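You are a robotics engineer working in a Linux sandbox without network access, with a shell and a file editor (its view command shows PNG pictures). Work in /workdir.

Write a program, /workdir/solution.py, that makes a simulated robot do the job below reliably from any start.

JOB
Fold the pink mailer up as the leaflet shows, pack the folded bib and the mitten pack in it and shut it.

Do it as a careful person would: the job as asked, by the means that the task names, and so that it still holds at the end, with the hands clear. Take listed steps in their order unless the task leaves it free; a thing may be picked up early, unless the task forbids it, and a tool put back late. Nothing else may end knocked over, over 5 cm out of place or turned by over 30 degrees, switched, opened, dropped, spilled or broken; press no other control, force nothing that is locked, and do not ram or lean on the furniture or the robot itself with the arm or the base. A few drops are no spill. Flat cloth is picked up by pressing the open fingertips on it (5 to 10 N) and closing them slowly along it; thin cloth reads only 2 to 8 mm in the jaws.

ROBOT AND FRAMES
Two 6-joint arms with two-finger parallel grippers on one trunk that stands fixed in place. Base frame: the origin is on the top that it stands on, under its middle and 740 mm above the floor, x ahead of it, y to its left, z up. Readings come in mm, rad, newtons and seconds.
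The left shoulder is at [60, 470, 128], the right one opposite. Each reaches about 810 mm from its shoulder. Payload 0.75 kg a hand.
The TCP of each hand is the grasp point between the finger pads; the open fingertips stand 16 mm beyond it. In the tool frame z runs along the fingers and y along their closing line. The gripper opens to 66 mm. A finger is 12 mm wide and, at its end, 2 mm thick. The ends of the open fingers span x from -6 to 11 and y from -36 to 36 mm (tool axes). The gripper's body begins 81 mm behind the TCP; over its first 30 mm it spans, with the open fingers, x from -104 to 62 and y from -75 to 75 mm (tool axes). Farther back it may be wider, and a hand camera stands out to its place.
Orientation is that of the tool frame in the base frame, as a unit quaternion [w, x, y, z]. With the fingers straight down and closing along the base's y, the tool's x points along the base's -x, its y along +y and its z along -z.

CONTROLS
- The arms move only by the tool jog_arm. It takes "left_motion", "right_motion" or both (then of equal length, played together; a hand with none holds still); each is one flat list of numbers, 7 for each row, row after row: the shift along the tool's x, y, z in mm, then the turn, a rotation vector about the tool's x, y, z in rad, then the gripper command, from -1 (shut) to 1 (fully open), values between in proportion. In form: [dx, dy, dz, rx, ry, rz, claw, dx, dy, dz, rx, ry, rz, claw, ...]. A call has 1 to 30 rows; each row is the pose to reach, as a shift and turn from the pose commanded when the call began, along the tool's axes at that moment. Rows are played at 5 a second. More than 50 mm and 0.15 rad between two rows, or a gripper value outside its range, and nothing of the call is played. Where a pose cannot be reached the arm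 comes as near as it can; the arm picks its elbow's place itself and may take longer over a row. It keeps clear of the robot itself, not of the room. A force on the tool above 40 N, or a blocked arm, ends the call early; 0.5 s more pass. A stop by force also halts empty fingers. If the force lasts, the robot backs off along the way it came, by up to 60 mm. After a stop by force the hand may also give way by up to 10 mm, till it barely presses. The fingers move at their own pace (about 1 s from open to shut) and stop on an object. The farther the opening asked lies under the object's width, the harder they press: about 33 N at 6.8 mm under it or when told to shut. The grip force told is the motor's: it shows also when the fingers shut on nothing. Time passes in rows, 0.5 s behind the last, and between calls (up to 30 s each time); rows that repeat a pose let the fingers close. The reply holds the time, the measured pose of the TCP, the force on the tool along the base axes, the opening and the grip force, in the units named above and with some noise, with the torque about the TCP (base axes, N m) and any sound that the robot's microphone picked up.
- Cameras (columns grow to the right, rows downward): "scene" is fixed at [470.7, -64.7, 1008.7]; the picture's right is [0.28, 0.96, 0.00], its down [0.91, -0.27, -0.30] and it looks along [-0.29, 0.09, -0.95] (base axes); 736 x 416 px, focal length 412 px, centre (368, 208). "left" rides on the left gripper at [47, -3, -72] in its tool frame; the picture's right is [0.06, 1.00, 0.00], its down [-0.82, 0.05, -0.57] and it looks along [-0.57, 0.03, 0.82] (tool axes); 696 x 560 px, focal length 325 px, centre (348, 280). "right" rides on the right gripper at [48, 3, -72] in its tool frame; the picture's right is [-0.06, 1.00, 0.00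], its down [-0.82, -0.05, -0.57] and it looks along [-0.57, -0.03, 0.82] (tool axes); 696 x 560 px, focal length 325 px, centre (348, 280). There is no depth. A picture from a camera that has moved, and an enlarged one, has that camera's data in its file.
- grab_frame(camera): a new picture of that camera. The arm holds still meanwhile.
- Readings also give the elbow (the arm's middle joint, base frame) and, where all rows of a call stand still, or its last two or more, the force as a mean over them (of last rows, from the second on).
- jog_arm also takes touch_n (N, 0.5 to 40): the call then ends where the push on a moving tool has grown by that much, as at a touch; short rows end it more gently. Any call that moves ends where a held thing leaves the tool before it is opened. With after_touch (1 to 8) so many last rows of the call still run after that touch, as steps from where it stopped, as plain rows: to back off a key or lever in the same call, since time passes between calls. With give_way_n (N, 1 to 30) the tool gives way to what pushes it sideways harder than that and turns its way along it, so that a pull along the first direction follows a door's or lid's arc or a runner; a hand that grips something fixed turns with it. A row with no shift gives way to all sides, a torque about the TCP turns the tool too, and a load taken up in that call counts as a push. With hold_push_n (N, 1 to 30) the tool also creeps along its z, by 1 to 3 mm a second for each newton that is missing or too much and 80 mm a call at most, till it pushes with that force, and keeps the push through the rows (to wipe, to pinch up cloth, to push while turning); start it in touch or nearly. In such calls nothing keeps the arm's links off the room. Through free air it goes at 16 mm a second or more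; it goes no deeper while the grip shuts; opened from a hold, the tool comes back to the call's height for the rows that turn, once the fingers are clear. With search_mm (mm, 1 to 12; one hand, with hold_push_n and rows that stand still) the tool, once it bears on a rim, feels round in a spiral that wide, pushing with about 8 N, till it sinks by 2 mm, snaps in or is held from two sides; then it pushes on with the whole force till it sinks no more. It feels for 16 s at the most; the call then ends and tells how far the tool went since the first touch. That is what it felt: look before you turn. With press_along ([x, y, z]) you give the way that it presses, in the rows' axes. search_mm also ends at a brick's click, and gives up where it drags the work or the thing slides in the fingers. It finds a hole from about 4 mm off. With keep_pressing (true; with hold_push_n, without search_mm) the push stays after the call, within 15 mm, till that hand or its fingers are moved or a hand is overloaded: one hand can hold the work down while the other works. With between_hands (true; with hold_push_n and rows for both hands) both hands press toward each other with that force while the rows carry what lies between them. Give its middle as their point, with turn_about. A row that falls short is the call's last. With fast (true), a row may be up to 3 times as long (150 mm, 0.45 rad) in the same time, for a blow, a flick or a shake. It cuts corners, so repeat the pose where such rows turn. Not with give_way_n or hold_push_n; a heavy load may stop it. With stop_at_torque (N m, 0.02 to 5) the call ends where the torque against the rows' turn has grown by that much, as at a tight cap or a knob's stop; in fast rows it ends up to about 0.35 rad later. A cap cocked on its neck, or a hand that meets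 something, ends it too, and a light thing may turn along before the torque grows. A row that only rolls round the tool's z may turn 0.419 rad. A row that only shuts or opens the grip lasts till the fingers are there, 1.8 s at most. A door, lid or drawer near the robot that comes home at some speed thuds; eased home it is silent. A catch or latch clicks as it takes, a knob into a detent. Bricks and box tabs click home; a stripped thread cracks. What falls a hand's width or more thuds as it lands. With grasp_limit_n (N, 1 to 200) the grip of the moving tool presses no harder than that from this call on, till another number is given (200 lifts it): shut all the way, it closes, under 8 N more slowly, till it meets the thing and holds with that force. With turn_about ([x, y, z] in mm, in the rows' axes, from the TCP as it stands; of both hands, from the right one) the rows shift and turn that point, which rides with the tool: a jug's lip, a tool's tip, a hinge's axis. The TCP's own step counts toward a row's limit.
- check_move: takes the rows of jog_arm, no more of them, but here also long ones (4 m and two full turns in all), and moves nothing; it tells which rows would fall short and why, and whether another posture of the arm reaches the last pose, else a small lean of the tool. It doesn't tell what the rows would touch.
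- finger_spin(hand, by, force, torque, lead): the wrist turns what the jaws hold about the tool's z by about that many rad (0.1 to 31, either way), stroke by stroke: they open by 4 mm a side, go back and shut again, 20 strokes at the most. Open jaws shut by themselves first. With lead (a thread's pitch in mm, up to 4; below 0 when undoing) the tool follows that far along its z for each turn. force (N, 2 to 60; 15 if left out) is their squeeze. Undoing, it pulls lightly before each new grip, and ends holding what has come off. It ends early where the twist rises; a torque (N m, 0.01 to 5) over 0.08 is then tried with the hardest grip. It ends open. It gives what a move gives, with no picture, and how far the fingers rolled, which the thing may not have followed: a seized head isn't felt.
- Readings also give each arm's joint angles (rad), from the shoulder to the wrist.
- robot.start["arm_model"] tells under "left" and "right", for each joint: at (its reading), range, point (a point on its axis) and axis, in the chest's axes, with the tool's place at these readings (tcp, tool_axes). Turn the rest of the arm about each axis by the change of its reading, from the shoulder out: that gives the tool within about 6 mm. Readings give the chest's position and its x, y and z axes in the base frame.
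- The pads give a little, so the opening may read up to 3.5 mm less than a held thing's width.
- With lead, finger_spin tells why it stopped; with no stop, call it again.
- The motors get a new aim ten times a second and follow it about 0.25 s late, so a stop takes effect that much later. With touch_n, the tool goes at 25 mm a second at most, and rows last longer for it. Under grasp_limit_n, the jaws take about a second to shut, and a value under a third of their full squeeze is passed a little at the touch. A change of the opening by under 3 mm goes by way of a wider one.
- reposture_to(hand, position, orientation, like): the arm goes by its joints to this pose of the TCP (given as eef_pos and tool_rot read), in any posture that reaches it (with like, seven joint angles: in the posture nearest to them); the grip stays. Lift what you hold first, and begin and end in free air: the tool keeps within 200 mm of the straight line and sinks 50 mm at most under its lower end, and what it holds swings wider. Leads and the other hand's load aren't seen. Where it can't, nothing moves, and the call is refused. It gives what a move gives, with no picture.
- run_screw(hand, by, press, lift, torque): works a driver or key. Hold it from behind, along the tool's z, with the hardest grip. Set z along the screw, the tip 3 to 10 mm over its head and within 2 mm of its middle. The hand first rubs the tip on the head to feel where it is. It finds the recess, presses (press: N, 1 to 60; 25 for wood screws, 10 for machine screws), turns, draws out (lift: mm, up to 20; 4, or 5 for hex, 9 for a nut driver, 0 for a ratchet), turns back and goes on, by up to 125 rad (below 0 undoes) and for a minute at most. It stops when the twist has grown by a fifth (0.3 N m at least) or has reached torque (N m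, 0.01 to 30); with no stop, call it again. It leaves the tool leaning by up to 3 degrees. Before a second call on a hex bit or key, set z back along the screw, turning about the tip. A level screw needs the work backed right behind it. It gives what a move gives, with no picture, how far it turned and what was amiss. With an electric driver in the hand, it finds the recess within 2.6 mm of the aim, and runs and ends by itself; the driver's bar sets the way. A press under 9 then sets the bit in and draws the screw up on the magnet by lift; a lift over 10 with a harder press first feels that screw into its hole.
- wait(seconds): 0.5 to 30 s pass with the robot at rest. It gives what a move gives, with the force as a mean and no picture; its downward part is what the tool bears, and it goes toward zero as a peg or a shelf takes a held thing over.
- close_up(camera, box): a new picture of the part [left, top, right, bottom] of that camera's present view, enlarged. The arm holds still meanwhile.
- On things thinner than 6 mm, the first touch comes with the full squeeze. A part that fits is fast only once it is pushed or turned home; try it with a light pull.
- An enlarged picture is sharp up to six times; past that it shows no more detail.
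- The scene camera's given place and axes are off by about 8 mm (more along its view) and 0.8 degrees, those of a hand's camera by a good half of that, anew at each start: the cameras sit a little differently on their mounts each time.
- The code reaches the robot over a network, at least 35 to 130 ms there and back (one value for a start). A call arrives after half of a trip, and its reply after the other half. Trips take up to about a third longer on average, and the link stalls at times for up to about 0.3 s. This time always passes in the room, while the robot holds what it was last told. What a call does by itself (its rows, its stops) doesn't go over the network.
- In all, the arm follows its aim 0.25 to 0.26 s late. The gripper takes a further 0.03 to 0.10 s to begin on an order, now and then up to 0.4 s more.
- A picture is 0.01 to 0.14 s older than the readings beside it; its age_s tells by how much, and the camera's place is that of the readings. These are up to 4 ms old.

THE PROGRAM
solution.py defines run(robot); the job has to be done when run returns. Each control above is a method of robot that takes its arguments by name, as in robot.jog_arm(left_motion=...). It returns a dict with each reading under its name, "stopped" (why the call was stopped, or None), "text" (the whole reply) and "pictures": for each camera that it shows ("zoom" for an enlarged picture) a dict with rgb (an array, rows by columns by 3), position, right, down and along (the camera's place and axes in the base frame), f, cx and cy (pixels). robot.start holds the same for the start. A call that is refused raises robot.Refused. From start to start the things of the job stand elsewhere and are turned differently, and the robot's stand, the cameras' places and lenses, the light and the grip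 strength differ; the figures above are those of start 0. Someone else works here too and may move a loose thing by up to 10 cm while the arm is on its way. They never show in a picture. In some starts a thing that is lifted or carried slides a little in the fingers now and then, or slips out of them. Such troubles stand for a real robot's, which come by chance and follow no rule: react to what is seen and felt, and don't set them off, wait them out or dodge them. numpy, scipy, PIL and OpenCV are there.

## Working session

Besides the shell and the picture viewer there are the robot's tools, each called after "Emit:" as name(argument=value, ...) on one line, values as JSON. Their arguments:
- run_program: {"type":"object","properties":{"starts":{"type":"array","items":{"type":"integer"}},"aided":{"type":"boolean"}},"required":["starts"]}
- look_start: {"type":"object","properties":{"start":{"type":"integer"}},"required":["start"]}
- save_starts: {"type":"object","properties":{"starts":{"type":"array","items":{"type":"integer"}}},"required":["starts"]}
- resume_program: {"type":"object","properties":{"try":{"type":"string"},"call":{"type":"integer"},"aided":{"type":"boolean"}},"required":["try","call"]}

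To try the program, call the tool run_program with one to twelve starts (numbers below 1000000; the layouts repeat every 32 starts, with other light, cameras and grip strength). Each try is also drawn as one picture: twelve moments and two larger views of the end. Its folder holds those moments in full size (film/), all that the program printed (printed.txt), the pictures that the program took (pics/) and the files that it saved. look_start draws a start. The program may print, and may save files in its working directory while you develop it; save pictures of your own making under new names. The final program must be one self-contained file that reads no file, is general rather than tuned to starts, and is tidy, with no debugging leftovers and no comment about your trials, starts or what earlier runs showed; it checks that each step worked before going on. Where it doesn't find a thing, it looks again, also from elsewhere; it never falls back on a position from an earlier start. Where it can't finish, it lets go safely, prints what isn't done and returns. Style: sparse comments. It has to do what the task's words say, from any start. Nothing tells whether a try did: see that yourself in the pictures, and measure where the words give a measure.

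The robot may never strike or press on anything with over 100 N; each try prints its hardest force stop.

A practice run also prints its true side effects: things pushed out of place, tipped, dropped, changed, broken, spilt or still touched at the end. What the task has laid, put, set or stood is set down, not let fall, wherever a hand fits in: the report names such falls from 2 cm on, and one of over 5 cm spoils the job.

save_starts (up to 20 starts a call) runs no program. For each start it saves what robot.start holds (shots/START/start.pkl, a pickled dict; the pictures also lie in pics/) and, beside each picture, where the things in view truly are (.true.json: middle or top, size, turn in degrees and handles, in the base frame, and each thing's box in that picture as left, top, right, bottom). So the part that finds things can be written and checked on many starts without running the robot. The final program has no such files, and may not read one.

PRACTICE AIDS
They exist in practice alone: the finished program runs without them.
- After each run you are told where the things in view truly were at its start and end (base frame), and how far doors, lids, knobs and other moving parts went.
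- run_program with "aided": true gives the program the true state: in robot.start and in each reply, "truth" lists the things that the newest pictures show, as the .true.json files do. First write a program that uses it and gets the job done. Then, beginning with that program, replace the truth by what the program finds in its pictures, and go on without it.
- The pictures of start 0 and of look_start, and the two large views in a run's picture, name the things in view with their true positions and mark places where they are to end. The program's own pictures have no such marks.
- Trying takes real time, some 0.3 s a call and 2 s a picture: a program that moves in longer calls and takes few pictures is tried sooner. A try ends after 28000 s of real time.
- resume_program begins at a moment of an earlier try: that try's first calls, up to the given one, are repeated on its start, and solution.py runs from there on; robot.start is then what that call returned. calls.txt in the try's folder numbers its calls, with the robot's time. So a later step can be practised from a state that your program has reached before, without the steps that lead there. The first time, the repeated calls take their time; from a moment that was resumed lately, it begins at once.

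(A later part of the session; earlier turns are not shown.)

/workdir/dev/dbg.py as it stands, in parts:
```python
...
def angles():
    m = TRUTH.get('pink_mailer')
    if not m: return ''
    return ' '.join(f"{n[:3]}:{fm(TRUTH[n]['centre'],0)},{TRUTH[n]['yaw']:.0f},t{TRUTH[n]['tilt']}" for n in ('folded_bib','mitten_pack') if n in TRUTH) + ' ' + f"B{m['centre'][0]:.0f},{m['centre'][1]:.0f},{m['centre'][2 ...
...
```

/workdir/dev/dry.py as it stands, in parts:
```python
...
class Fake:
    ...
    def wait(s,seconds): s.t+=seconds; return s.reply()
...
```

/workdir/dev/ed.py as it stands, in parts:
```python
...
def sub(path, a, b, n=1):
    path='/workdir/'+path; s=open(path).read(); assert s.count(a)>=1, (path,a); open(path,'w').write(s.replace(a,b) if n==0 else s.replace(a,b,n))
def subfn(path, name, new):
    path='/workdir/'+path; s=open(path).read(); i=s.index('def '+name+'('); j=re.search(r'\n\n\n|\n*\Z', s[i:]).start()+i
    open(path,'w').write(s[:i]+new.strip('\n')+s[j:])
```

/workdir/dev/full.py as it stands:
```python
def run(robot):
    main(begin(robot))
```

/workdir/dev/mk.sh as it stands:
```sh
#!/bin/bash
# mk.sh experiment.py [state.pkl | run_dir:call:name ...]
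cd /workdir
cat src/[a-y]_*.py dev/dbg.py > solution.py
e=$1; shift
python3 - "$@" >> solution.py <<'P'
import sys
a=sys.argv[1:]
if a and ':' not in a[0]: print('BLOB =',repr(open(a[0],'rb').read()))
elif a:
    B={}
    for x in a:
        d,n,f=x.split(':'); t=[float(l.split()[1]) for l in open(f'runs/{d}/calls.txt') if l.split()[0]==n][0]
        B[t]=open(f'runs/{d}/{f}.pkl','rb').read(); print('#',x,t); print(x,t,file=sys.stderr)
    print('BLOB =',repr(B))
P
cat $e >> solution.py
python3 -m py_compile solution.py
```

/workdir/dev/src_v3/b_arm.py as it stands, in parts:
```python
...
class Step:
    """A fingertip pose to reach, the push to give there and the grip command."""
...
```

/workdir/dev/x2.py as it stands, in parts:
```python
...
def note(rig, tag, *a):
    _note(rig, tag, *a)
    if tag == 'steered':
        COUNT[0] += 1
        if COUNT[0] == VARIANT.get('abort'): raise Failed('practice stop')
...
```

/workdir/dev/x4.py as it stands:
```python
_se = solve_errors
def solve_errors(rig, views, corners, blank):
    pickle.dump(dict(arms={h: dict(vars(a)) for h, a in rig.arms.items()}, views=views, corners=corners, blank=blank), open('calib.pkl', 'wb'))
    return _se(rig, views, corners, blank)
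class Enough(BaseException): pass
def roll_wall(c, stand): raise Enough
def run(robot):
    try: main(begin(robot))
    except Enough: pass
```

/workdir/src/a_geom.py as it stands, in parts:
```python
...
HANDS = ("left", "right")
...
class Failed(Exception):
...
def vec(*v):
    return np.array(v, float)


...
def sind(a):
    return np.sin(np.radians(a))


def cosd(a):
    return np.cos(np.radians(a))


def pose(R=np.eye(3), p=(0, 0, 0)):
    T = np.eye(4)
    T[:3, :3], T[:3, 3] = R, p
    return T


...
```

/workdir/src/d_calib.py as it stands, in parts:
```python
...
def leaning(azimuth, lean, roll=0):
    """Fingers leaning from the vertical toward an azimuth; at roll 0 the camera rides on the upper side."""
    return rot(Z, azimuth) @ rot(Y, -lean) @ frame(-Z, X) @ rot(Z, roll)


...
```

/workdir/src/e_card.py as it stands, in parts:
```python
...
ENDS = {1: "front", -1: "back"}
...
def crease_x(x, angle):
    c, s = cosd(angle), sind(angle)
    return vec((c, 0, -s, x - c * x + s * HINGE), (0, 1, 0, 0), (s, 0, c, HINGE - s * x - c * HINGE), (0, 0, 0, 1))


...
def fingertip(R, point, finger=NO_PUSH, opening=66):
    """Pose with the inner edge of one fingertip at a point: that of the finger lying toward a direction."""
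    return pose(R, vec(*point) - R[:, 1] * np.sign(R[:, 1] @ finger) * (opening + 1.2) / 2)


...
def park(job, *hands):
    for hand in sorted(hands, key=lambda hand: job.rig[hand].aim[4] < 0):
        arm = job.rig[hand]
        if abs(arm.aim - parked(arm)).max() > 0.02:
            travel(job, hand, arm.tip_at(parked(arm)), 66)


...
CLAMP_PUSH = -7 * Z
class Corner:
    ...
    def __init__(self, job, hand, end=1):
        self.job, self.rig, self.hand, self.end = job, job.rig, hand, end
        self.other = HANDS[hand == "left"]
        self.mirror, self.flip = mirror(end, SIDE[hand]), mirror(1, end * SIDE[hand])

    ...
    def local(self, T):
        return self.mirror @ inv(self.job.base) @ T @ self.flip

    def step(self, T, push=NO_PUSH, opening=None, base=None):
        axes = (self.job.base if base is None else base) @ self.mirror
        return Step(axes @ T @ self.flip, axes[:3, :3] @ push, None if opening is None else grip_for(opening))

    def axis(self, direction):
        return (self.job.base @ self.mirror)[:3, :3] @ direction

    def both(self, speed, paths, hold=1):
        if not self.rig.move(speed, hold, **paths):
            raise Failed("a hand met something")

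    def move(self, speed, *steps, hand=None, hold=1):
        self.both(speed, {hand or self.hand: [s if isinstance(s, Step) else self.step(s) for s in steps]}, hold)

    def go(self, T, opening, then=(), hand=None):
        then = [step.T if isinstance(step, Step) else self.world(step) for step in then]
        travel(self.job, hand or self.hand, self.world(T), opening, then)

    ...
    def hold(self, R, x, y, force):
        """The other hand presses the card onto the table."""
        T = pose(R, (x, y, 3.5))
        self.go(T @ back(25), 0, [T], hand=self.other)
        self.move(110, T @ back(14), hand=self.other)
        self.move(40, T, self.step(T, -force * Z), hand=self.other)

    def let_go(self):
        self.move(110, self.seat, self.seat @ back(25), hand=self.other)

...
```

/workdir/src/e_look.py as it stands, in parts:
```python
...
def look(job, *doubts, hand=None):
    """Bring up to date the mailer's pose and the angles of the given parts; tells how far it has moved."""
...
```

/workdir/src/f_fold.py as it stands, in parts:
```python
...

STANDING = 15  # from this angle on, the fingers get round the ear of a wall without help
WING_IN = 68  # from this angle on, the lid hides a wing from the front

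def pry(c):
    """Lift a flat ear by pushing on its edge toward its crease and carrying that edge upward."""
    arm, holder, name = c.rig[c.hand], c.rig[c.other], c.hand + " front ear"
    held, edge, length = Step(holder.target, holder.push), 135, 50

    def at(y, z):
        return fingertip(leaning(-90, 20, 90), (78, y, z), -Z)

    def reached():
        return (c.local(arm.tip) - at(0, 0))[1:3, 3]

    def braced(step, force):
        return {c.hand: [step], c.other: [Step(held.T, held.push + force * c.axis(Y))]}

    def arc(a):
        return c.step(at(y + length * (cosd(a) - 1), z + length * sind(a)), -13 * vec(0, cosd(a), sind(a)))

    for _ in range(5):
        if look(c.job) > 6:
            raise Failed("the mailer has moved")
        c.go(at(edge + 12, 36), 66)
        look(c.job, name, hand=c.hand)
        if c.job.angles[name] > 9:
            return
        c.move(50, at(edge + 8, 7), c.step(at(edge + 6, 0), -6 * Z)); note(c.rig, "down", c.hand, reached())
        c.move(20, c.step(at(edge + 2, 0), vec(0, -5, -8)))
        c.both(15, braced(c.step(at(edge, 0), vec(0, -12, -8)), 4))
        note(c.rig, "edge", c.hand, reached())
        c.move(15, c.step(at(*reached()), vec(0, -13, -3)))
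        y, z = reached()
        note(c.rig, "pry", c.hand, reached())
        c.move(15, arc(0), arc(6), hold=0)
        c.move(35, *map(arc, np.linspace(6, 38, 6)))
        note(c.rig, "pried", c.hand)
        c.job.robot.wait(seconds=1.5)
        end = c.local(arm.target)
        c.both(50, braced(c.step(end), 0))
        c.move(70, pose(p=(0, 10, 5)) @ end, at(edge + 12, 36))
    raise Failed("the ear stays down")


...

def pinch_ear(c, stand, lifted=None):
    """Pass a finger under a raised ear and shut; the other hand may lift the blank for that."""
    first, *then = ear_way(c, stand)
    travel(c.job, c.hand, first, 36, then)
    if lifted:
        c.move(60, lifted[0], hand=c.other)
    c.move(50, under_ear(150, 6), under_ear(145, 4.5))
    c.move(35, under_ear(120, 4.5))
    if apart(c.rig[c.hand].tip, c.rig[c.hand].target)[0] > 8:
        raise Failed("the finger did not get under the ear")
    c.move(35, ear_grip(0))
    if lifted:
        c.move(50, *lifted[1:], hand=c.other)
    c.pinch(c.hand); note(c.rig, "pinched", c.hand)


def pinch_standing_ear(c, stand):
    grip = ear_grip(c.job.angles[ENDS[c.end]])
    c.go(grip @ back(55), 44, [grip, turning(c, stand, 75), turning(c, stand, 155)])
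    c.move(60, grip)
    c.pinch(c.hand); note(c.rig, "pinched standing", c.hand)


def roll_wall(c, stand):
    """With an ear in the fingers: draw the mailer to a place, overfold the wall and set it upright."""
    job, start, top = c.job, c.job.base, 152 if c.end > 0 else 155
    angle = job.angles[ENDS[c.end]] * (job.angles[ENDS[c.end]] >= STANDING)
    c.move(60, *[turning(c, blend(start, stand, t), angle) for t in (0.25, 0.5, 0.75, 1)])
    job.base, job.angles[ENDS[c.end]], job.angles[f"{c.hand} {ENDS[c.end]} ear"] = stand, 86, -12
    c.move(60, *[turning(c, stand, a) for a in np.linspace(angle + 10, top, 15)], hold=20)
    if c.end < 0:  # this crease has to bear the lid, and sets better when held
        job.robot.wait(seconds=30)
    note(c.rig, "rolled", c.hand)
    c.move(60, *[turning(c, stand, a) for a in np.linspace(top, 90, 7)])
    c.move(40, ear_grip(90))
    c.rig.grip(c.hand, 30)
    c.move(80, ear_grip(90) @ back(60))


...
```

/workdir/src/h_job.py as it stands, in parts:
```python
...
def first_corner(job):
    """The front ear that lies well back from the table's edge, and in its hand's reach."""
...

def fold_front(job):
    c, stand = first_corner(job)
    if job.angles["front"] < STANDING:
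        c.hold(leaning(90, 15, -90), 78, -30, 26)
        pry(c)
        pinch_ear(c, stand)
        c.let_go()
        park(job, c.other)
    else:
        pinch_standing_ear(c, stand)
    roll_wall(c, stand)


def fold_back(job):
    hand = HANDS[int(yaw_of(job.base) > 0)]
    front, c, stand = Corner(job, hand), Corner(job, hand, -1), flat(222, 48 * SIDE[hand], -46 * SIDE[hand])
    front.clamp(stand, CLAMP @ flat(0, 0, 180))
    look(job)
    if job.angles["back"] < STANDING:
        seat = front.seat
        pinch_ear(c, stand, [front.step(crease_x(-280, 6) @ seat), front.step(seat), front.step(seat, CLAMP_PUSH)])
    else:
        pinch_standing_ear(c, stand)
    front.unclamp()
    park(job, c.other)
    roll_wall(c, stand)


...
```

View /tmp/a.png

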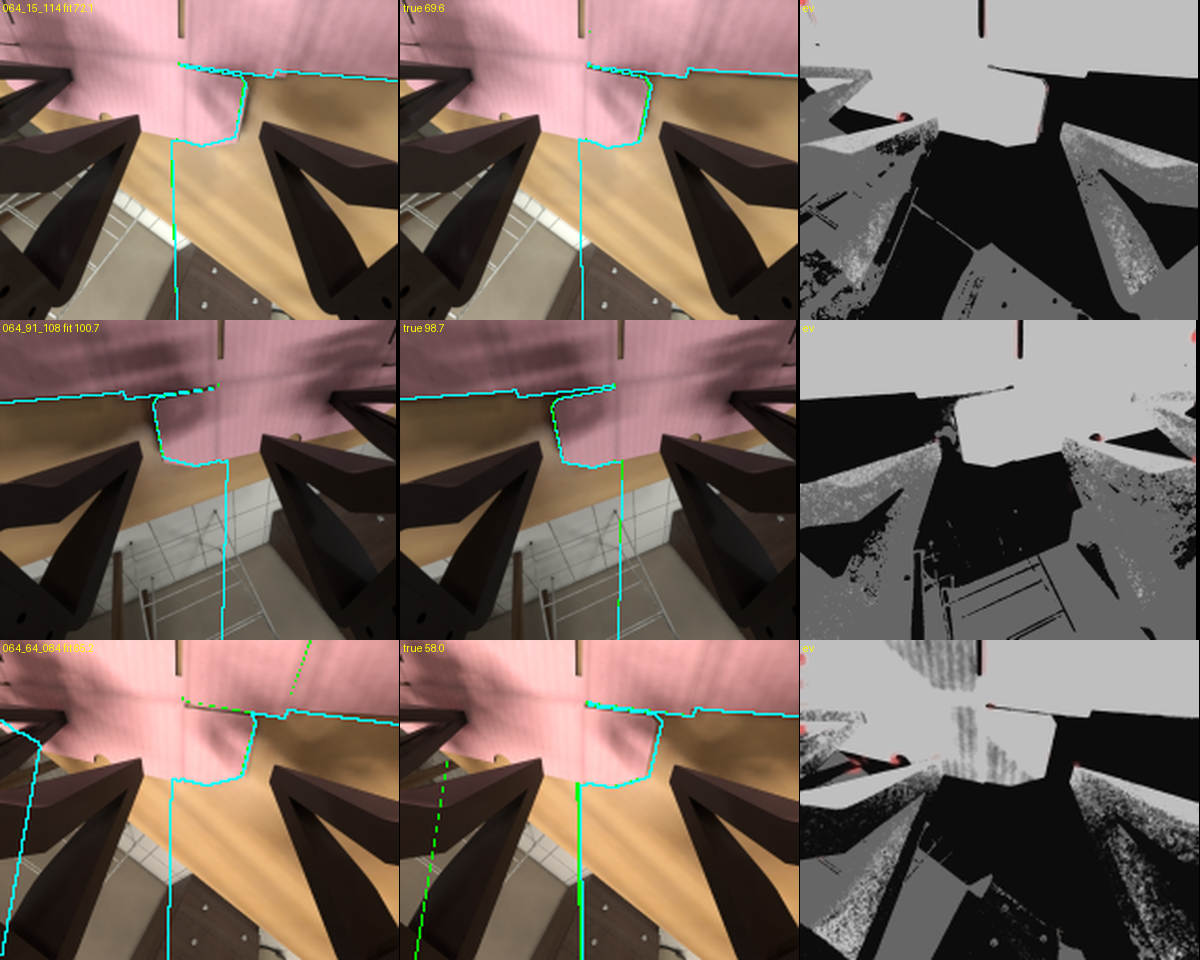

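```bash
cd /workdir && cat > /tmp/e.py <<'E'
import sys; sys.path.insert(0,'dev')
from ed import *
subfn('src/f_fold.py','pry','''def pry(c):
    """Push on a flat ear's edge toward its crease and carry that edge upward, till the fingertip can pass under it."""
    arm, holder = c.rig[c.hand], c.rig[c.other]
    held, edge, length = Step(holder.target, holder.push), 135, 50

    def at(y, z):
        return fingertip(leaning(-90, 20, 90), (78, y, z), -Z)

    def reached():
        return (c.local(arm.tip) - at(0, 0))[1:3, 3]

    def braced(step, force):
        return {c.hand: [step], c.other: [Step(held.T, held.push + force * c.axis(Y))]}

    def arc(a):
        return c.step(at(y + length * (cosd(a) - 1), z + length * sind(a)), -13 * vec(0, cosd(a), sind(a)))

    for _ in range(8):
        if look(c.job) > 6:
            raise Failed("the mailer has moved")
        c.go(at(edge + 12, 30), 66)
        c.move(40, at(edge + 8, 7), c.step(at(edge + 6, 1), -3 * Z), c.step(at(edge + 2, 1), vec(0, -3, -5)))
        c.both(15, braced(c.step(at(edge, 1), vec(0, -12, -5)), 4))
        raised = reached()[0] < edge - 7; note(c.rig, "edge", c.hand, reached())
        if not raised:
            c.move(15, c.step(at(*reached()), vec(0, -13, -3)))
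            y, z = reached(); note(c.rig, "pry", c.hand, reached())
            c.move(15, arc(0), arc(6), hold=0)
            c.move(35, *map(arc, np.linspace(6, 38, 6))); note(c.rig, "pried", c.hand)
            c.job.robot.wait(seconds=1.5)
        end = c.local(arm.target)
        c.both(50, braced(c.step(end), 0))
        c.move(70, pose(p=(0, 10, 5)) @ end, at(edge + 12, 36))
        if raised:
            c.job.angles[c.ear] = 18
            return
    raise Failed("the ear stays down")
''')
sub('src/f_fold.py','''def pinch_ear(c,''','''def sticks_up(c):
    """Whether the fingers get round a wall's ear without help."""
    look(c.job, c.ear)
    return c.job.angles[ENDS[c.end]] >= STANDING or c.job.angles[c.ear] > 33


def pinch_ear(c,''')
sub('src/f_fold.py','''STANDING = 15  # from this angle on, the fingers get round the ear of a wall without help''','''STANDING = 15  # from this angle on, a wall holds its ears off the table''')
sub('src/f_fold.py','job.angles[f"{c.hand} {ENDS[c.end]} ear"]','job.angles[c.ear]',0)
sub('src/e_card.py','''        self.other = HANDS[hand == "left"]
''','''        self.other, self.ear = HANDS[hand == "left"], f"{hand} {ENDS[end]} ear"
''')
subfn('src/h_job.py','fold_front','''def fold_front(job):
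    c, stand = first_corner(job)
    if sticks_up(c):
        pinch_standing_ear(c, stand)
    else:
        c.hold(leaning(90, 15, -90), 78, -30, 26)
        pry(c)
        pinch_ear(c, stand)
        c.let_go()
        park(job, c.other)
    roll_wall(c, stand)
''')
sub('src/h_job.py','''    look(job)
    if job.angles["back"] < STANDING:
        seat = front.seat
        pinch_ear(c, stand, [front.step(crease_x(-280, 6) @ seat), front.step(seat), front.step(seat, CLAMP_PUSH)])
    else:
        pinch_standing_ear(c, stand)
''','''    if sticks_up(c):
        pinch_standing_ear(c, stand)
    else:
        seat = front.seat
        pinch_ear(c, stand, [front.step(crease_x(-280, 6) @ seat), front.step(seat), front.step(seat, CLAMP_PUSH)])
''')
E
python3 /tmp/e.py && grep -n "c.ear" src/*.py && dev/mk.sh dev/x4.py
```

```text
src/b_arm.py:251:        """Asks whether the arm keeps clear of the robot on the way to a pose and through the further ones."""
src/e_card.py:132:    def clearance(q, sink=0):
src/e_card.py:139:        return [min(clearance(a + (b - a) * t, sink) for sink in sinks) for t in np.linspace(0, 1, count)]
src/e_card.py:153:    enough, least = np.clip(min(clearance(start), clearance(goal)) - 2, 7, 14), np.inf
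src/f_fold.py:43:            c.job.angles[c.ear] = 18
src/f_fold.py:68:    look(c.job, c.ear)
src/f_fold.py:69:    return c.job.angles[ENDS[c.end]] >= STANDING or c.job.angles[c.ear] > 33
src/f_fold.py:100:    job.base, job.angles[ENDS[c.end]], job.angles[c.ear] = stand, 86, -12
src/f_fold.py:133:    c.job.angles[c.ear] = 90
src/g_pack.py:66:    """Pose of the hand in the pack's axes, clear of the robot and as plain as that allows; or None."""
src/h_job.py:11:        self.packs, self.packed, self.cleared, self.tries = {}, {}, set(), defaultdict(int)
src/h_job.py:41:def clear_table(job):
src/h_job.py:46:        if name not in job.cleared:
src/h_job.py:48:            job.cleared.add(name)
src/h_job.py:196:    yield "move the packs aside", len(job.cleared) == len(PACKS), clear_table, [], 6
```

Emit:
run_program(starts=[64,91,15], aided=true)

```text
start 64: the program ran to its end; ended at 266 s after 121 calls; force stops 0; side effects: gift box right front ear is still touched; picture: runs/065_start64/film.png
truly, at the start (base frame, mm): pink mailer middle [220.0, 46.0, 2.0], turned 124.0 degrees; folded bib middle [203.0, -349.0, 9.0], turned 58.0 degrees; mitten pack middle [119.0, 347.0, 9.0], turned -138.0 degrees; pink mailer left inner wall middle [325.0, -111.0, 2.0], turned to 0.0 degrees (shut 90.0, open 0.0); pink mailer left wall top middle [306.0, -83.0, 2.0], turned to 0.0 degrees (shut 90.0, open 0.0); pink mailer left outer wall middle [286.0, -54.0, 2.0], turned to -0.0 degrees (shut 90.0, open 0.0); pink mailer left front ear middle [350.0, 2.0, 2.0], turned to -0.0 degrees (shut 90.0, open 0.0); pink mailer left back ear middle [210.0, -91.0, 2.0], turned to 0.0 degrees (shut 90.0, open 0.0); pink mailer front wall middle [290.0, 93.0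, 2.0], turned to 0.0 degrees (shut 90.0, open 0.0); pink mailer right front ear middle [229.0, 183.0, 2.0], turned to -0.0 degrees (shut 90.0, open 0.0); pink mailer back wall middle [148.0, -2.0, 2.0], turned to -0.0 degrees (shut 90.0, open 0.0); pink mailer left lid wing middle [135.0, -132.0, 2.0], turned to 0.0 degrees (shut 90.0, open 0.0); pink mailer lid middle [79.0, -49.0, 2.0], turned to -0.0 degrees (shut 90.0, open 0.0); pink mailer right outer wall middle [153.0, 145.0, 2.0], turned to -0.0 degrees (shut 90.0, open 0.0); pink mailer right inner wall middle [114.0, 203.0, 2.0], turned to 0.0 degrees (shut 90.0, open 0.0); pink mailer right back ear middle [89.0, 89.0, 2.0], turned to 0.0 degrees (shut 90.0, open 0.0)
truly, at the end (base frame, mm): pink mailer middle [222.0, 41.0, 2.0], turned 124.0 degrees; folded bib middle [233.0, -451.0, 9.0], turned 0.0 degrees; pink mailer inside top [219.0, 39.0, 3.0], turned 124.0 degrees; mitten pack middle [240.0, 450.0, 9.0], turned 0.0 degrees; pink mailer right front ear middle [235.0, 173.0, 17.0], turned to 40.8 degrees (shut 90.0, open 0.0); pink mailer right outer wall middle [155.0, 141.0, 2.0], turned to 0.1 degrees (shut 90.0, open 0.0); pink mailer right wall top middle [136.0, 170.0, 2.0], turned to 0.0 degrees (shut 90.0, open 0.0); pink mailer front wall middle [293.0, 88.0, 2.0], turned to 0.0 degrees (shut 90.0, open 0.0); pink mailer right inner wall middle [117.0, 198.0, 2.0], turned to 0.0 degrees (shut 90.0, open 0.0); pink mailer right back ear middle [92.0, 85.0, 2.0], turned to -0.0 degrees (shut 90.0, open 0.0); pink mailer back wall middle [151.0, -7.0, 2.0], turned to -0.1 degrees (shut 90.0, open 0.0); pink mailer left front ear middle [352.0, -3.0, 2.0], turned to 0.1 degrees (shut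 90.0, open 0.0); pink mailer left outer wall middle [289.0, -59.0, 2.0], turned to 0.7 degrees (shut 90.0, open 0.0); pink mailer right lid wing middle [25.0, 30.0, 2.0], turned to 0.2 degrees (shut 90.0, open 0.0); pink mailer left wall top middle [308.0, -88.0, 2.0], turned to -0.0 degrees (shut 90.0, open 0.0); pink mailer left back ear middle [212.0, -96.0, 2.0], turned to -0.0 degrees (shut 90.0, open 0.0)
truly, parts that move: pink mailer left inner wall turns from 90 (shut) to 0 (open) degrees: 0 at the start, 0 to 0 on the way, -0 at the end; pink mailer left wall top turns from 90 (shut) to 0 (open) degrees: 0 at the start, 0 to 0 on the way, -0 at the end; pink mailer left outer wall turns from 90 (shut) to 0 (open) degrees: -0 at the start, -0 to 0.7 on the way, 0.7 at the end; pink mailer left front ear turns from 90 (shut) to 0 (open) degrees: -0 at the start, -0 to 0.1 on the way, 0.1 at the end; pink mailer left back ear turns from 90 (shut) to 0 (open) degrees: 0 at the start, 0 to 0 on the way, -0 at the end; pink mailer front wall turns from 90 (shut) to 0 (open) degrees: 0 at the start, 0 to 0.1 on the way, 0 at the end; pink mailer right front ear turns from 90 (shut) to 0 (open) degrees: -0 at the start, -0 to 47.7 on the way, 40.8 at the end; pink mailer back wall turns from 90 (shut) to 0 (open) degrees: -0 at the start, -0.1 to -0 on the way, -0.1 at the end

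start 91: the program ran to its end; ended at 268 s after 118 calls; force stops 0; side effects: gift box left front ear is still touched; picture: runs/065_start91/film.png
truly, at the start (base frame, mm): pink mailer middle [214.0, -49.0, 2.0], turned 85.0 degrees; folded bib middle [210.0, -365.0, 9.0], turned -110.0 degrees; pink mailer inside top [210.0, -48.0, 3.0], turned 85.0 degrees; pink mailer right front ear middle [308.0, 52.0, 2.0], turned to -0.0 degrees (shut 90.0, open 0.0); pink mailer right wall top middle [229.0, 105.0, 2.0], turned to 0.0 degrees (shut 90.0, open 0.0); pink mailer right outer wall middle [226.0, 71.0, 2.0], turned to -0.0 degrees (shut 90.0, open 0.0); pink mailer left front ear middle [288.0, -165.0, 2.0], turned to -0.0 degrees (shut 90.0, open 0.0); pink mailer right inner wall middle [232.0, 140.0, 2.0], turned to 0.0 degrees (shut 90.0, open 0.0); pink mailer front wall middle [299.0, -57.0, 2.0], turned to 0.0 degrees (shut 90.0, open 0.0); pink mailer left outer wall middle [203.0, -168.0, 2.0], turned to -0.0 degrees (shut 90.0, open 0.0); pink mailer left wall top middle [200.0, -203.0, 2.0], turned to 0.0 degrees (shut 90.0, open 0.0); pink mailer left inner wall middle [197.0, -237.0, 2.0], turned to 0.0 degrees (shut 90.0, open 0.0); pink mailer right back ear middle [141.0, 67.0, 2.0], turned to 0.0 degrees (shut 90.0, open 0.0); pink mailer left back ear middle [120.0, -149.0, 2.0], turned to 0.0 degrees (shut 90.0, open 0.0); pink mailer back wall middle [129.0, -41.0, 2.0], turned to -0.0 degrees (shut 90.0, open 0.0); pink mailer right lid wing middle [55.0, 67.0, 2.0], turned to 0.0 degrees (shut 90.0, open 0.0)
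truly, at the end (base frame, mm): pink mailer middle [216.0, -47.0, 2.0], turned 85.0 degrees; folded bib middle [236.0, -451.0, 9.0], turned 180.0 degrees; pink mailer inside top [212.0, -47.0, 3.0], turned 85.0 degrees; mitten pack middle [231.0, 453.0, 9.0], turned -179.0 degrees; pink mailer left front ear middle [290.0, -158.0, 17.0], turned to 40.4 degrees (shut 90.0, open 0.0); pink mailer left outer wall middle [205.0, -167.0, 2.0], turned to 0.0 degrees (shut 90.0, open 0.0); pink mailer left wall top middle [201.0, -202.0, 2.0], turned to -0.0 degrees (shut 90.0, open 0.0); pink mailer front wall middle [300.0, -55.0, 2.0], turned to 0.0 degrees (shut 90.0, open 0.0); pink mailer left inner wall middle [198.0, -236.0, 2.0], turned to -0.0 degrees (shut 90.0, open 0.0); pink mailer left back ear middle [122.0, -148.0, 2.0], turned to -0.0 degrees (shut 90.0, open 0.0); pink mailer back wall middle [130.0, -39.0, 2.0], turned to -0.1 degrees (shut 90.0, open 0.0); pink mailer right front ear middle [309.0, 53.0, 2.0], turned to 0.0 degrees (shut 90.0, open 0.0); pink mailer right outer wall middle [227.0, 72.0, 2.0], turned to 0.7 degrees (shut 90.0, open 0.0); pink mailer left lid wing middle [38.0, -132.0, 2.0], turned to -0.0 degrees (shut 90.0, open 0.0); pink mailer right wall top middle [230.0, 107.0, 2.0], turned to -0.1 degrees (shut 90.0, open 0.0); pink mailer right back ear middle [142.0, 69.0, 2.0], turned to -0.0 degrees (shut 90.0, open 0.0)
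truly, parts that move: pink mailer right front ear turns from 90 (shut) to 0 (open) degrees: -0 at the start, -0 to -0 on the way, 0 at the end; pink mailer right wall top turns from 90 (shut) to 0 (open) degrees: 0 at the start, -0.1 to 0 on the way, -0.1 at the end; pink mailer right outer wall turns from 90 (shut) to 0 (open) degrees: -0 at the start, -0 to 0.8 on the way, 0.7 at the end; pink mailer left front ear turns from 90 (shut) to 0 (open) degrees: -0 at the start, -0 to 50.5 on the way, 40.4 at the end; pink mailer right inner wall turns from 90 (shut) to 0 (open) degrees: 0 at the start, -0.1 to 0 on the way, -0.1 at the end; pink mailer front wall turns from 90 (shut) to 0 (open) degrees: 0 at the start, 0 to 0.1 on the way, 0 at the end; pink mailer left outer wall turns from 90 (shut) to 0 (open) degrees: -0 at the start, -0 to -0 on the way, 0 at the end; pink mailer left wall top turns from 90 (shut) to 0 (open) degrees: 0 at the start, 0 to 0 on the way, -0 at the end

start 15: the program ran to its end; ended at 245 s after 104 calls; force stops 0; side effects: gift box right front ear is still touched; picture: runs/065_start15/film.png
truly, at the start (base frame, mm): pink mailer middle [172.0, 68.0, 2.0], turned 121.0 degrees; folded bib middle [102.0, -304.0, 9.0], turned -60.0 degrees; pink mailer inside top [169.0, 66.0, 3.0], turned 121.0 degrees; mitten pack middle [288.0, 310.0, 9.0], turned -11.0 degrees; pink mailer left front ear middle [300.0, 18.0, 2.0], turned to -0.0 degrees (shut 90.0, open 0.0); pink mailer left inner wall middle [269.0, -94.0, 2.0], turned to 0.0 degrees (shut 90.0, open 0.0); pink mailer left wall top middle [252.0, -64.0, 2.0], turned to 0.0 degrees (shut 90.0, open 0.0); pink mailer left outer wall middle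 [234.0, -35.0, 2.0], turned to -0.0 degrees (shut 90.0, open 0.0); pink mailer front wall middle [246.0, 112.0, 2.0], turned to 0.0 degrees (shut 90.0, open 0.0); pink mailer left back ear middle [156.0, -68.0, 2.0], turned to 0.0 degrees (shut 90.0, open 0.0); pink mailer right front ear middle [189.0, 205.0, 2.0], turned to -0.0 degrees (shut 90.0, open 0.0); pink mailer back wall middle [99.0, 25.0, 2.0], turned to -0.0 degrees (shut 90.0, open 0.0); pink mailer left lid wing middle [78.0, -105.0, 2.0], turned to 0.0 degrees (shut 90.0, open 0.0); pink mailer right outer wall middle [111.0, 171.0, 2.0], turned to -0.0 degrees (shut 90.0, open 0.0); pink mailer right wall top middle [93.0, 201.0, 2.0], turned to 0.0 degrees (shut 90.0, open 0.0); pink mailer lid middle [27.0, -19.0, 2.0], turned to -0.0 degrees (shut 90.0, open 0.0)
truly, at the end (base frame, mm): pink mailer middle [175.0, 66.0, 2.0], turned 121.0 degrees; folded bib middle [226.0, -453.0, 9.0], turned 179.0 degrees; pink mailer inside top [171.0, 64.0, 3.0], turned 121.0 degrees; mitten pack middle [226.0, 451.0, 9.0], turned 0.0 degrees; pink mailer right front ear middle [194.0, 197.0, 17.0], turned to 40.3 degrees (shut 90.0, open 0.0); pink mailer right outer wall middle [113.0, 169.0, 2.0], turned to 0.0 degrees (shut 90.0, open 0.0); pink mailer right wall top middle [95.0, 199.0, 2.0], turned to -0.0 degrees (shut 90.0, open 0.0); pink mailer front wall middle [248.0, 110.0, 2.0], turned to -0.0 degrees (shut 90.0, open 0.0); pink mailer right inner wall middle [77.0, 228.0, 2.0], turned to -0.0 degrees (shut 90.0, open 0.0); pink mailer right back ear middle [47.0, 116.0, 2.0], turned to -0.0 degrees (shut 90.0, open 0.0); pink mailer back wall middle [101.0, 22.0, 2.0], turned to -0.1 degrees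 (shut 90.0, open 0.0); pink mailer left front ear middle [303.0, 16.0, 2.0], turned to 0.1 degrees (shut 90.0, open 0.0); pink mailer left outer wall middle [236.0, -37.0, 2.0], turned to 0.0 degrees (shut 90.0, open 0.0); pink mailer right lid wing middle [-22.0, 65.0, 2.0], turned to -0.0 degrees (shut 90.0, open 0.0); pink mailer left wall top middle [254.0, -67.0, 2.0], turned to -0.0 degrees (shut 90.0, open 0.0); pink mailer left back ear middle [158.0, -71.0, 2.0], turned to -0.0 degrees (shut 90.0, open 0.0)
truly, parts that move: pink mailer left front ear turns from 90 (shut) to 0 (open) degrees: -0 at the start, -0 to 0.1 on the way, 0.1 at the end; pink mailer left inner wall turns from 90 (shut) to 0 (open) degrees: 0 at the start, 0 to 0 on the way, -0 at the end; pink mailer left wall top turns from 90 (shut) to 0 (open) degrees: 0 at the start, 0 to 0 on the way, -0 at the end; pink mailer left outer wall turns from 90 (shut) to 0 (open) degrees: -0 at the start, -0 to -0 on the way, 0 at the end; pink mailer front wall turns from 90 (shut) to 0 (open) degrees: 0 at the start, 0 to 0.1 on the way, -0 at the end; pink mailer left back ear turns from 90 (shut) to 0 (open) degrees: 0 at the start, 0 to 0 on the way, -0 at the end; pink mailer right front ear turns from 90 (shut) to 0 (open) degrees: -0 at the start, -0 to 40.3 on the way, 40.3 at the end; pink mailer back wall turns from 90 (shut) to 0 (open) degrees: -0 at the start, -0.1 to -0 on the way, -0.1 at the end
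```

```bash
cd /workdir && for d in runs/065_*; do echo $d; sed -n '/raise the front/,$p' $d/log.txt; done; cat dev/dry3.py dev/dry.py
```

```text
runs/065_start15
== raise the front wall (1) call 74 t=159
#75 look x1 173,69,31 ag0.99 lfe=1 | 
#80 look x1 173,69,31 ag0.98  | 
#83 edge l 78,103,12 e 1,-2,-1 P 0,-12,-5 F21/28 133.4,0.4 | B173,67,2
#84 pry l 78,102,12 e 1,-1,0 P 0,-13,-3 F28/29 132.7,0.4 | 
#86 pried l 78,91,43 e 1,2,-4 P 0,-10,-8 F19/29 | B173,66,2 Rfront_ear=33
#90 look x1 174,68,31 ag0.97  | Rfront_ear=15
#93 edge l 78,103,12 e 0,-14,8 P 0,-12,-5 F5/29 120.6,8.5 | Rfront_ear=28
#96 TIGHT l 78,115,47 e -1,-1,1 P 0,0,0 F3/31 w36 -2.5,7.0,2.0 | Rfront_ear=17
#102 pinched l 87,99,14 e -2,0,1 P 0,0,0 F7/29 w2 | Rfront_ear=40
runs/065_start64
== raise the front wall (1) call 79 t=170
#80 look x1 208,48,34 ag0.99 lfe=0 | 
#85 look x1 208,48,34 ag0.99  | 
#88 edge l 78,103,12 e 1,-2,-1 P 0,-12,-5 F17/26 133.0,0.1 | B219,45,2
#89 pry l 78,101,12 e 2,-1,0 P 0,-13,-3 F23/29 131.9,0.1 | B220,44,2
#91 pried l 78,90,42 e 1,-8,1 P 0,-10,-8 F4/27 | B220,43,2 Rfront_ear=3
#95 look x1 209,45,34 ag0.99  | 
#98 edge l 78,103,12 e 1,-2,-1 P 0,-12,-5 F15/25 133.3,0.0 | Rfront_ear=1
#99 pry l 78,102,11 e 2,-1,0 P 0,-13,-3 F24/26 132.8,0.0 | 
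#101 pried l 78,91,42 e 2,-7,1 P 0,-10,-8 F5/29 | B221,41,2 Louter=1 Rfront_ear=47
#105 look x1 209,44,34 ag0.99  !lfe0/23 | Rfront_ear=23
#108 edge l 78,103,12 e 1,-14,7 P 0,-12,-5 F4/30 121.3,7.7 | Rfront_ear=26
#119 pinched l 87,99,14 e -1,1,1 P 0,0,0 F7/27 w2 | Rfront_ear=40
runs/065_start91
== raise the front wall (1) call 76 t=173
#77 look x1 208,-50,-6 ag0.99 rfe=2 | 
#82 look x1 208,-50,-6 ag0.99  | 
#85 edge r 78,-103,12 e -2,0,-2 P 0,12,-5 F26/21 134.8,-0.7 | 
#86 pry r 78,-103,11 e -2,1,0 P 0,13,-3 F29/23 133.6,-0.4 | B215,-48,2 Router=1
#88 pried r 78,-91,42 e -8,10,-1 P 0,10,-8 F28/5 | Lfront_ear=3
#92 look x1 209,-50,-6 ag0.99  | 
#95 edge r 78,-103,12 e -4,2,-1 P 0,12,-5 F28/17 133.3,-0.3 | Lfront_ear=2
#96 pry r 78,-102,11 e -3,0,0 P 0,13,-3 F29/27 133.3,-0.4 | 
#98 pried r 78,-91,42 e -7,8,-2 P 0,10,-8 F29/5 | Lfront_ear=50
#102 look x1 209,-49,-6 ag0.99  !rfe2/25 | Lfront_ear=25
#105 edge r 78,-103,12 e -5,13,3 P 0,12,-5 F29/5 121.5,4.5 | Lfront_ear=27
#116 pinched r 87,-99,14 e -1,-1,0 P 0,0,0 F25/6 w2 | Lfront_ear=40
# dry run of the whole job after the survey for given layouts
import sys,os,pickle
src=open('/workdir/dev/dry.py').read(); exec(src[:src.index("f=Fake()")]); os.chdir('/tmp'); g['DRY'][0]=True; LAY=pickle.load(open('/workdir/dev/layouts.pkl','rb')); g['TRUTH'].clear()
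_r=Fake.reply; HELD=[2.4]
def reply(s):
    r=_r(s)
    for h in s.arms:
        if s.g[h]==-1: r[h+'_grip_width']=HELD[0] if s.arms[h].nominal(s.q[h])[2,3]<250 and HELD[0] else 0
    return r
Fake.reply=reply; g['Job'].view=lambda s,*a:(None,None); g['look']=lambda *a,**k:0
def begun(job,name,n):
    HELD[0]=50 if 'pack' in name else 0 if 'shut' in name else 2.4; WARN.append(f'{name} {n}'); 
    if os.environ.get('HOOK'): exec(os.environ['HOOK'])
g['begun']=begun
for n in eval(sys.argv[1]):
    f=Fake(); o=io.StringIO(); WARN.clear(); l=LAY[n]
    try:
        with contextlib.redirect_stdout(o):
            job=g['resume'](f); job.angles.clear(); job.base=g['flat'](*l['box']); flat=g['flat']; job.packs={}; job.packed={}; job.cleared=set(); job.surveyed=True; job.tries=collections.defaultdict(int)
            where={'bib':flat(*l.get('folded bib',(150,-300,20))),'mitten pack':flat(*l.get('mitten pack',(150,300,20)))}
            job.rig.swing({h:g['parked'](job.rig[h]) for h in g['HANDS']}); WARN.clear()
            g['find_pack']=lambda p,c,name,near=0,reach=0,*a:job.base@flat(-10,0,90) if reach==50 else job.packs.get(name,where[name])
            g['main'](job)
        print('==',n,'ok',round(f.t),'s')
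    except Exception: print('==',n,traceback.format_exc()[-700:])
    print('\n'.join([x[:110] for x in o.getvalue().split('\n') if x and ('TIGHT' in x or 'withdr' in x or x[0] not in '# ')]+[w[:150] for w in WARN if (w[0]!='#' and os.environ.get('V')) or w[0]=='#' and any(k in w for k in os.environ.get('K','swing,limit,j5,hand/,pole,table').split(','))]))
# kinematic dry run of solution.py (needs a BLOB state)
import os,runpy,sys,io,contextlib,numpy as np,pickle,traceback
G=runpy.run_path('/workdir/solution.py'); g=G['run'].__globals__
class Refused(Exception): pass
class Fake:
    Refused=Refused
    def __init__(s):
        d=pickle.loads(G['BLOB']); s.cmd={h:v['command'].copy() for h,v in d['arms'].items()}; s.t=0
        s.arms={}
        for h,v in d['arms'].items():
            a=G['Arm'].__new__(G['Arm']); vars(a).update(v); s.arms[h]=a
        s.q={h:a.q for h,a in s.arms.items()}; s.g={h:a.grip for h,a in s.arms.items()}; s.start=s.reply(); s.n=0
    def reply(s):
        r={'stopped':None,'text':'','clock':s.t,'pictures':{k:None for k in('left','right','scene','zoom')}}
        for h,a in s.arms.items():
            s.q[h]=a.inverse(s.cmd[h],s.q[h])[0]; T=a.nominal(s.q[h]+a.lag[:,0]*a.gravity(s.q[h])); x,y,z,w=G['Rotation'].from_matrix(T[:3,:3]).as_quat()
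            r.update({h+'_eef_pos':T[:3,3],h+'_tool_rot':[w,x,y,z],h+'_joint angles':np.insert(s.q[h],2,0),h+'_grip_width':33*(1+s.g[h]),h+'_wrist_force':[0,0,0]})
        return r
    def jog_arm(s,**k):
        s.n+=1
        for h in s.cmd:
            mm=k.get(h+"_motion")
            if mm is None: continue
            m=np.array(mm).reshape(-1,7); prev=np.eye(4); f=3 if k.get('fast') else 1
            for r in m:
                T=G['pose'](G['expm'](r[3:6]),r[:3]); dd,aa=G['apart'](prev,T); prev=T
                if dd>50*f or aa>.15*f: raise Refused(f'row too long {dd} {aa}')
                s.q[h]=s.arms[h].inverse(s.cmd[h]@T,s.q[h])[0]
            s.cmd[h]=s.cmd[h]@T; s.g[h]=m[-1,6]
        s.t+=len(m)*.2+.6
        return s.reply()
    def reposture_to(s,hand,position,orientation,like=None):
        w,x,y,z=orientation; s.cmd[hand]=G['pose'](G['Rotation'].from_quat([x,y,z,w]).as_matrix(),position); s.t+=1; s.q[hand]=np.delete(like,2) if like else s.q[hand]; return s.reply()
    def check_move(s,**k): return {'text':''}
    def wait(s,seconds): s.t+=seconds; return s.reply()
    def grab_frame(s,camera): return s.reply()
    def close_up(s,**k): return s.reply()
import collections; g['TRUTH'].update({k:{'now':20.0} for k in 'front back lid tuck_flap Rfront_ear Lfront_ear Rback_ear Lback_ear Router Rtop Rinner Louter Ltop Linner Rlid_wing Llid_wing'.split()})
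GEO=dict(g); exec(open('/workdir/dev/geo.py').read(),GEO); WARN=[]
_p=g['Rig'].play
def audit(s,tracks,*a,**k):
    import inspect; swing=inspect.stack()[1].function=='swing'; worst={}; n=max(map(len,tracks.values()))
    box=g['JOB'][0].base if g['JOB'][0] else np.eye(4); A={g['tname'](k):v for k,v in g['JOB'][0].angles.items()} if g['JOB'][0] else {}
    for i in sorted(set(list(range(0,n,2))+[n-1])):
        P={h:(s[h].tip_at(tracks[h][min(i,len(tracks[h])-1)][0]),33*(1+tracks[h][min(i,len(tracks[h])-1)][2])) if h in tracks else (s[h].target,33*(1+s[h].grip)) for h in s.arms}
        for h in tracks:
            o=[x for x in P if x!=h][0]; c=GEO['clear'](*P[h],A,box,GEO['cloud'](*P[o]),skip=())
            for kk,v in c.items():
                if (swing or kk[1][0]!='f' or kk[0] in('pole','hand','lid','Rlid_wing','Llid_wing','tuck_flap')) and not (not swing and kk[0] in g['TOUCH']): worst[kk]=min(v,worst.get(kk,99))
    b=GEO['brief'](worst,int(os.environ.get('LIM',4)))
    j5=[np.degrees(t[0][3:5]) for h in tracks for t in tracks[h]]
    if not swing and min(abs(j[1]) for j in j5)<18: b+=f' j5={min(abs(j[1]) for j in j5):.0f}'
    Q=np.degrees([t[0] for h in tracks for t in tracks[h]]); m=np.minimum(Q-np.degrees(s['left'].limits[:,0]),np.degrees(s['left'].limits[:,1])-Q).min(0)
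    if m.min()<6: b+=f' limit j{m.argmin()+1} {m.min():.0f}'
    if b: WARN.append(f"#{s.robot.calls+1} {'swing' if swing else 'move'} {list(tracks)} {b}")
    return _p(s,tracks,*a,**k)
g['Rig'].play=audit
f=Fake(); o=io.StringIO(); import os; os.chdir('/tmp')
try:
    with contextlib.redirect_stdout(o): G['run'](f)
    print('dry ok',f.n,'moves',round(f.t),'s')
except Exception: print(o.getvalue()[-400:]); print(traceback.format_exc()[-700:])
if len(sys.argv)>1: print(o.getvalue())
print('\n'.join(WARN))
```

```bash
cd /workdir && dev/mk.sh dev/full.py runs/051_start10/fold_front.pkl; V=1 K=swing,j,pole,hand/,table timeout 500 python3 dev/dry3.py "[0]" | cut -c1-150 | tail -60
```

```text
== 0 ok 875 s
The mailer is packed and shut.
move the packs aside 1
raise the front wall 1
raise the back wall 1
fold in the ears 1
fold in the ears 2
lock the left side 1
lock the right side 1
pack the bib 1
pack the mitten pack 1
crease the flap and the left wing 1
crease the flap and the right wing 1
shut the lid 1
```

```bash
cd /workdir && ls runs | grep -E '^05[5-9]' | sed 's/_start/ /' | awk '{a[$1]=a[$1]" "$2"("$2%32")"} END{for(k in a)print k,a[k]}' | sort; dev/mk.sh dev/full.py; df -h /workdir | tail -1
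```

```text
055  0(0)
056  1(1) 13(13) 2(2) 20(20) 27(27) 3(3) 6(6) 9(9)
057  11(11) 12(12) 14(14) 15(15) 16(16) 17(17) 4(4) 5(5) 7(7)
058  33(1) 38(6) 40(8) 42(10) 45(13) 50(18) 52(20) 53(21) 55(23) 58(26) 61(29) 63(31)
059  63(31)
/dev/vda        252G  5.5G   76G   7% /
```

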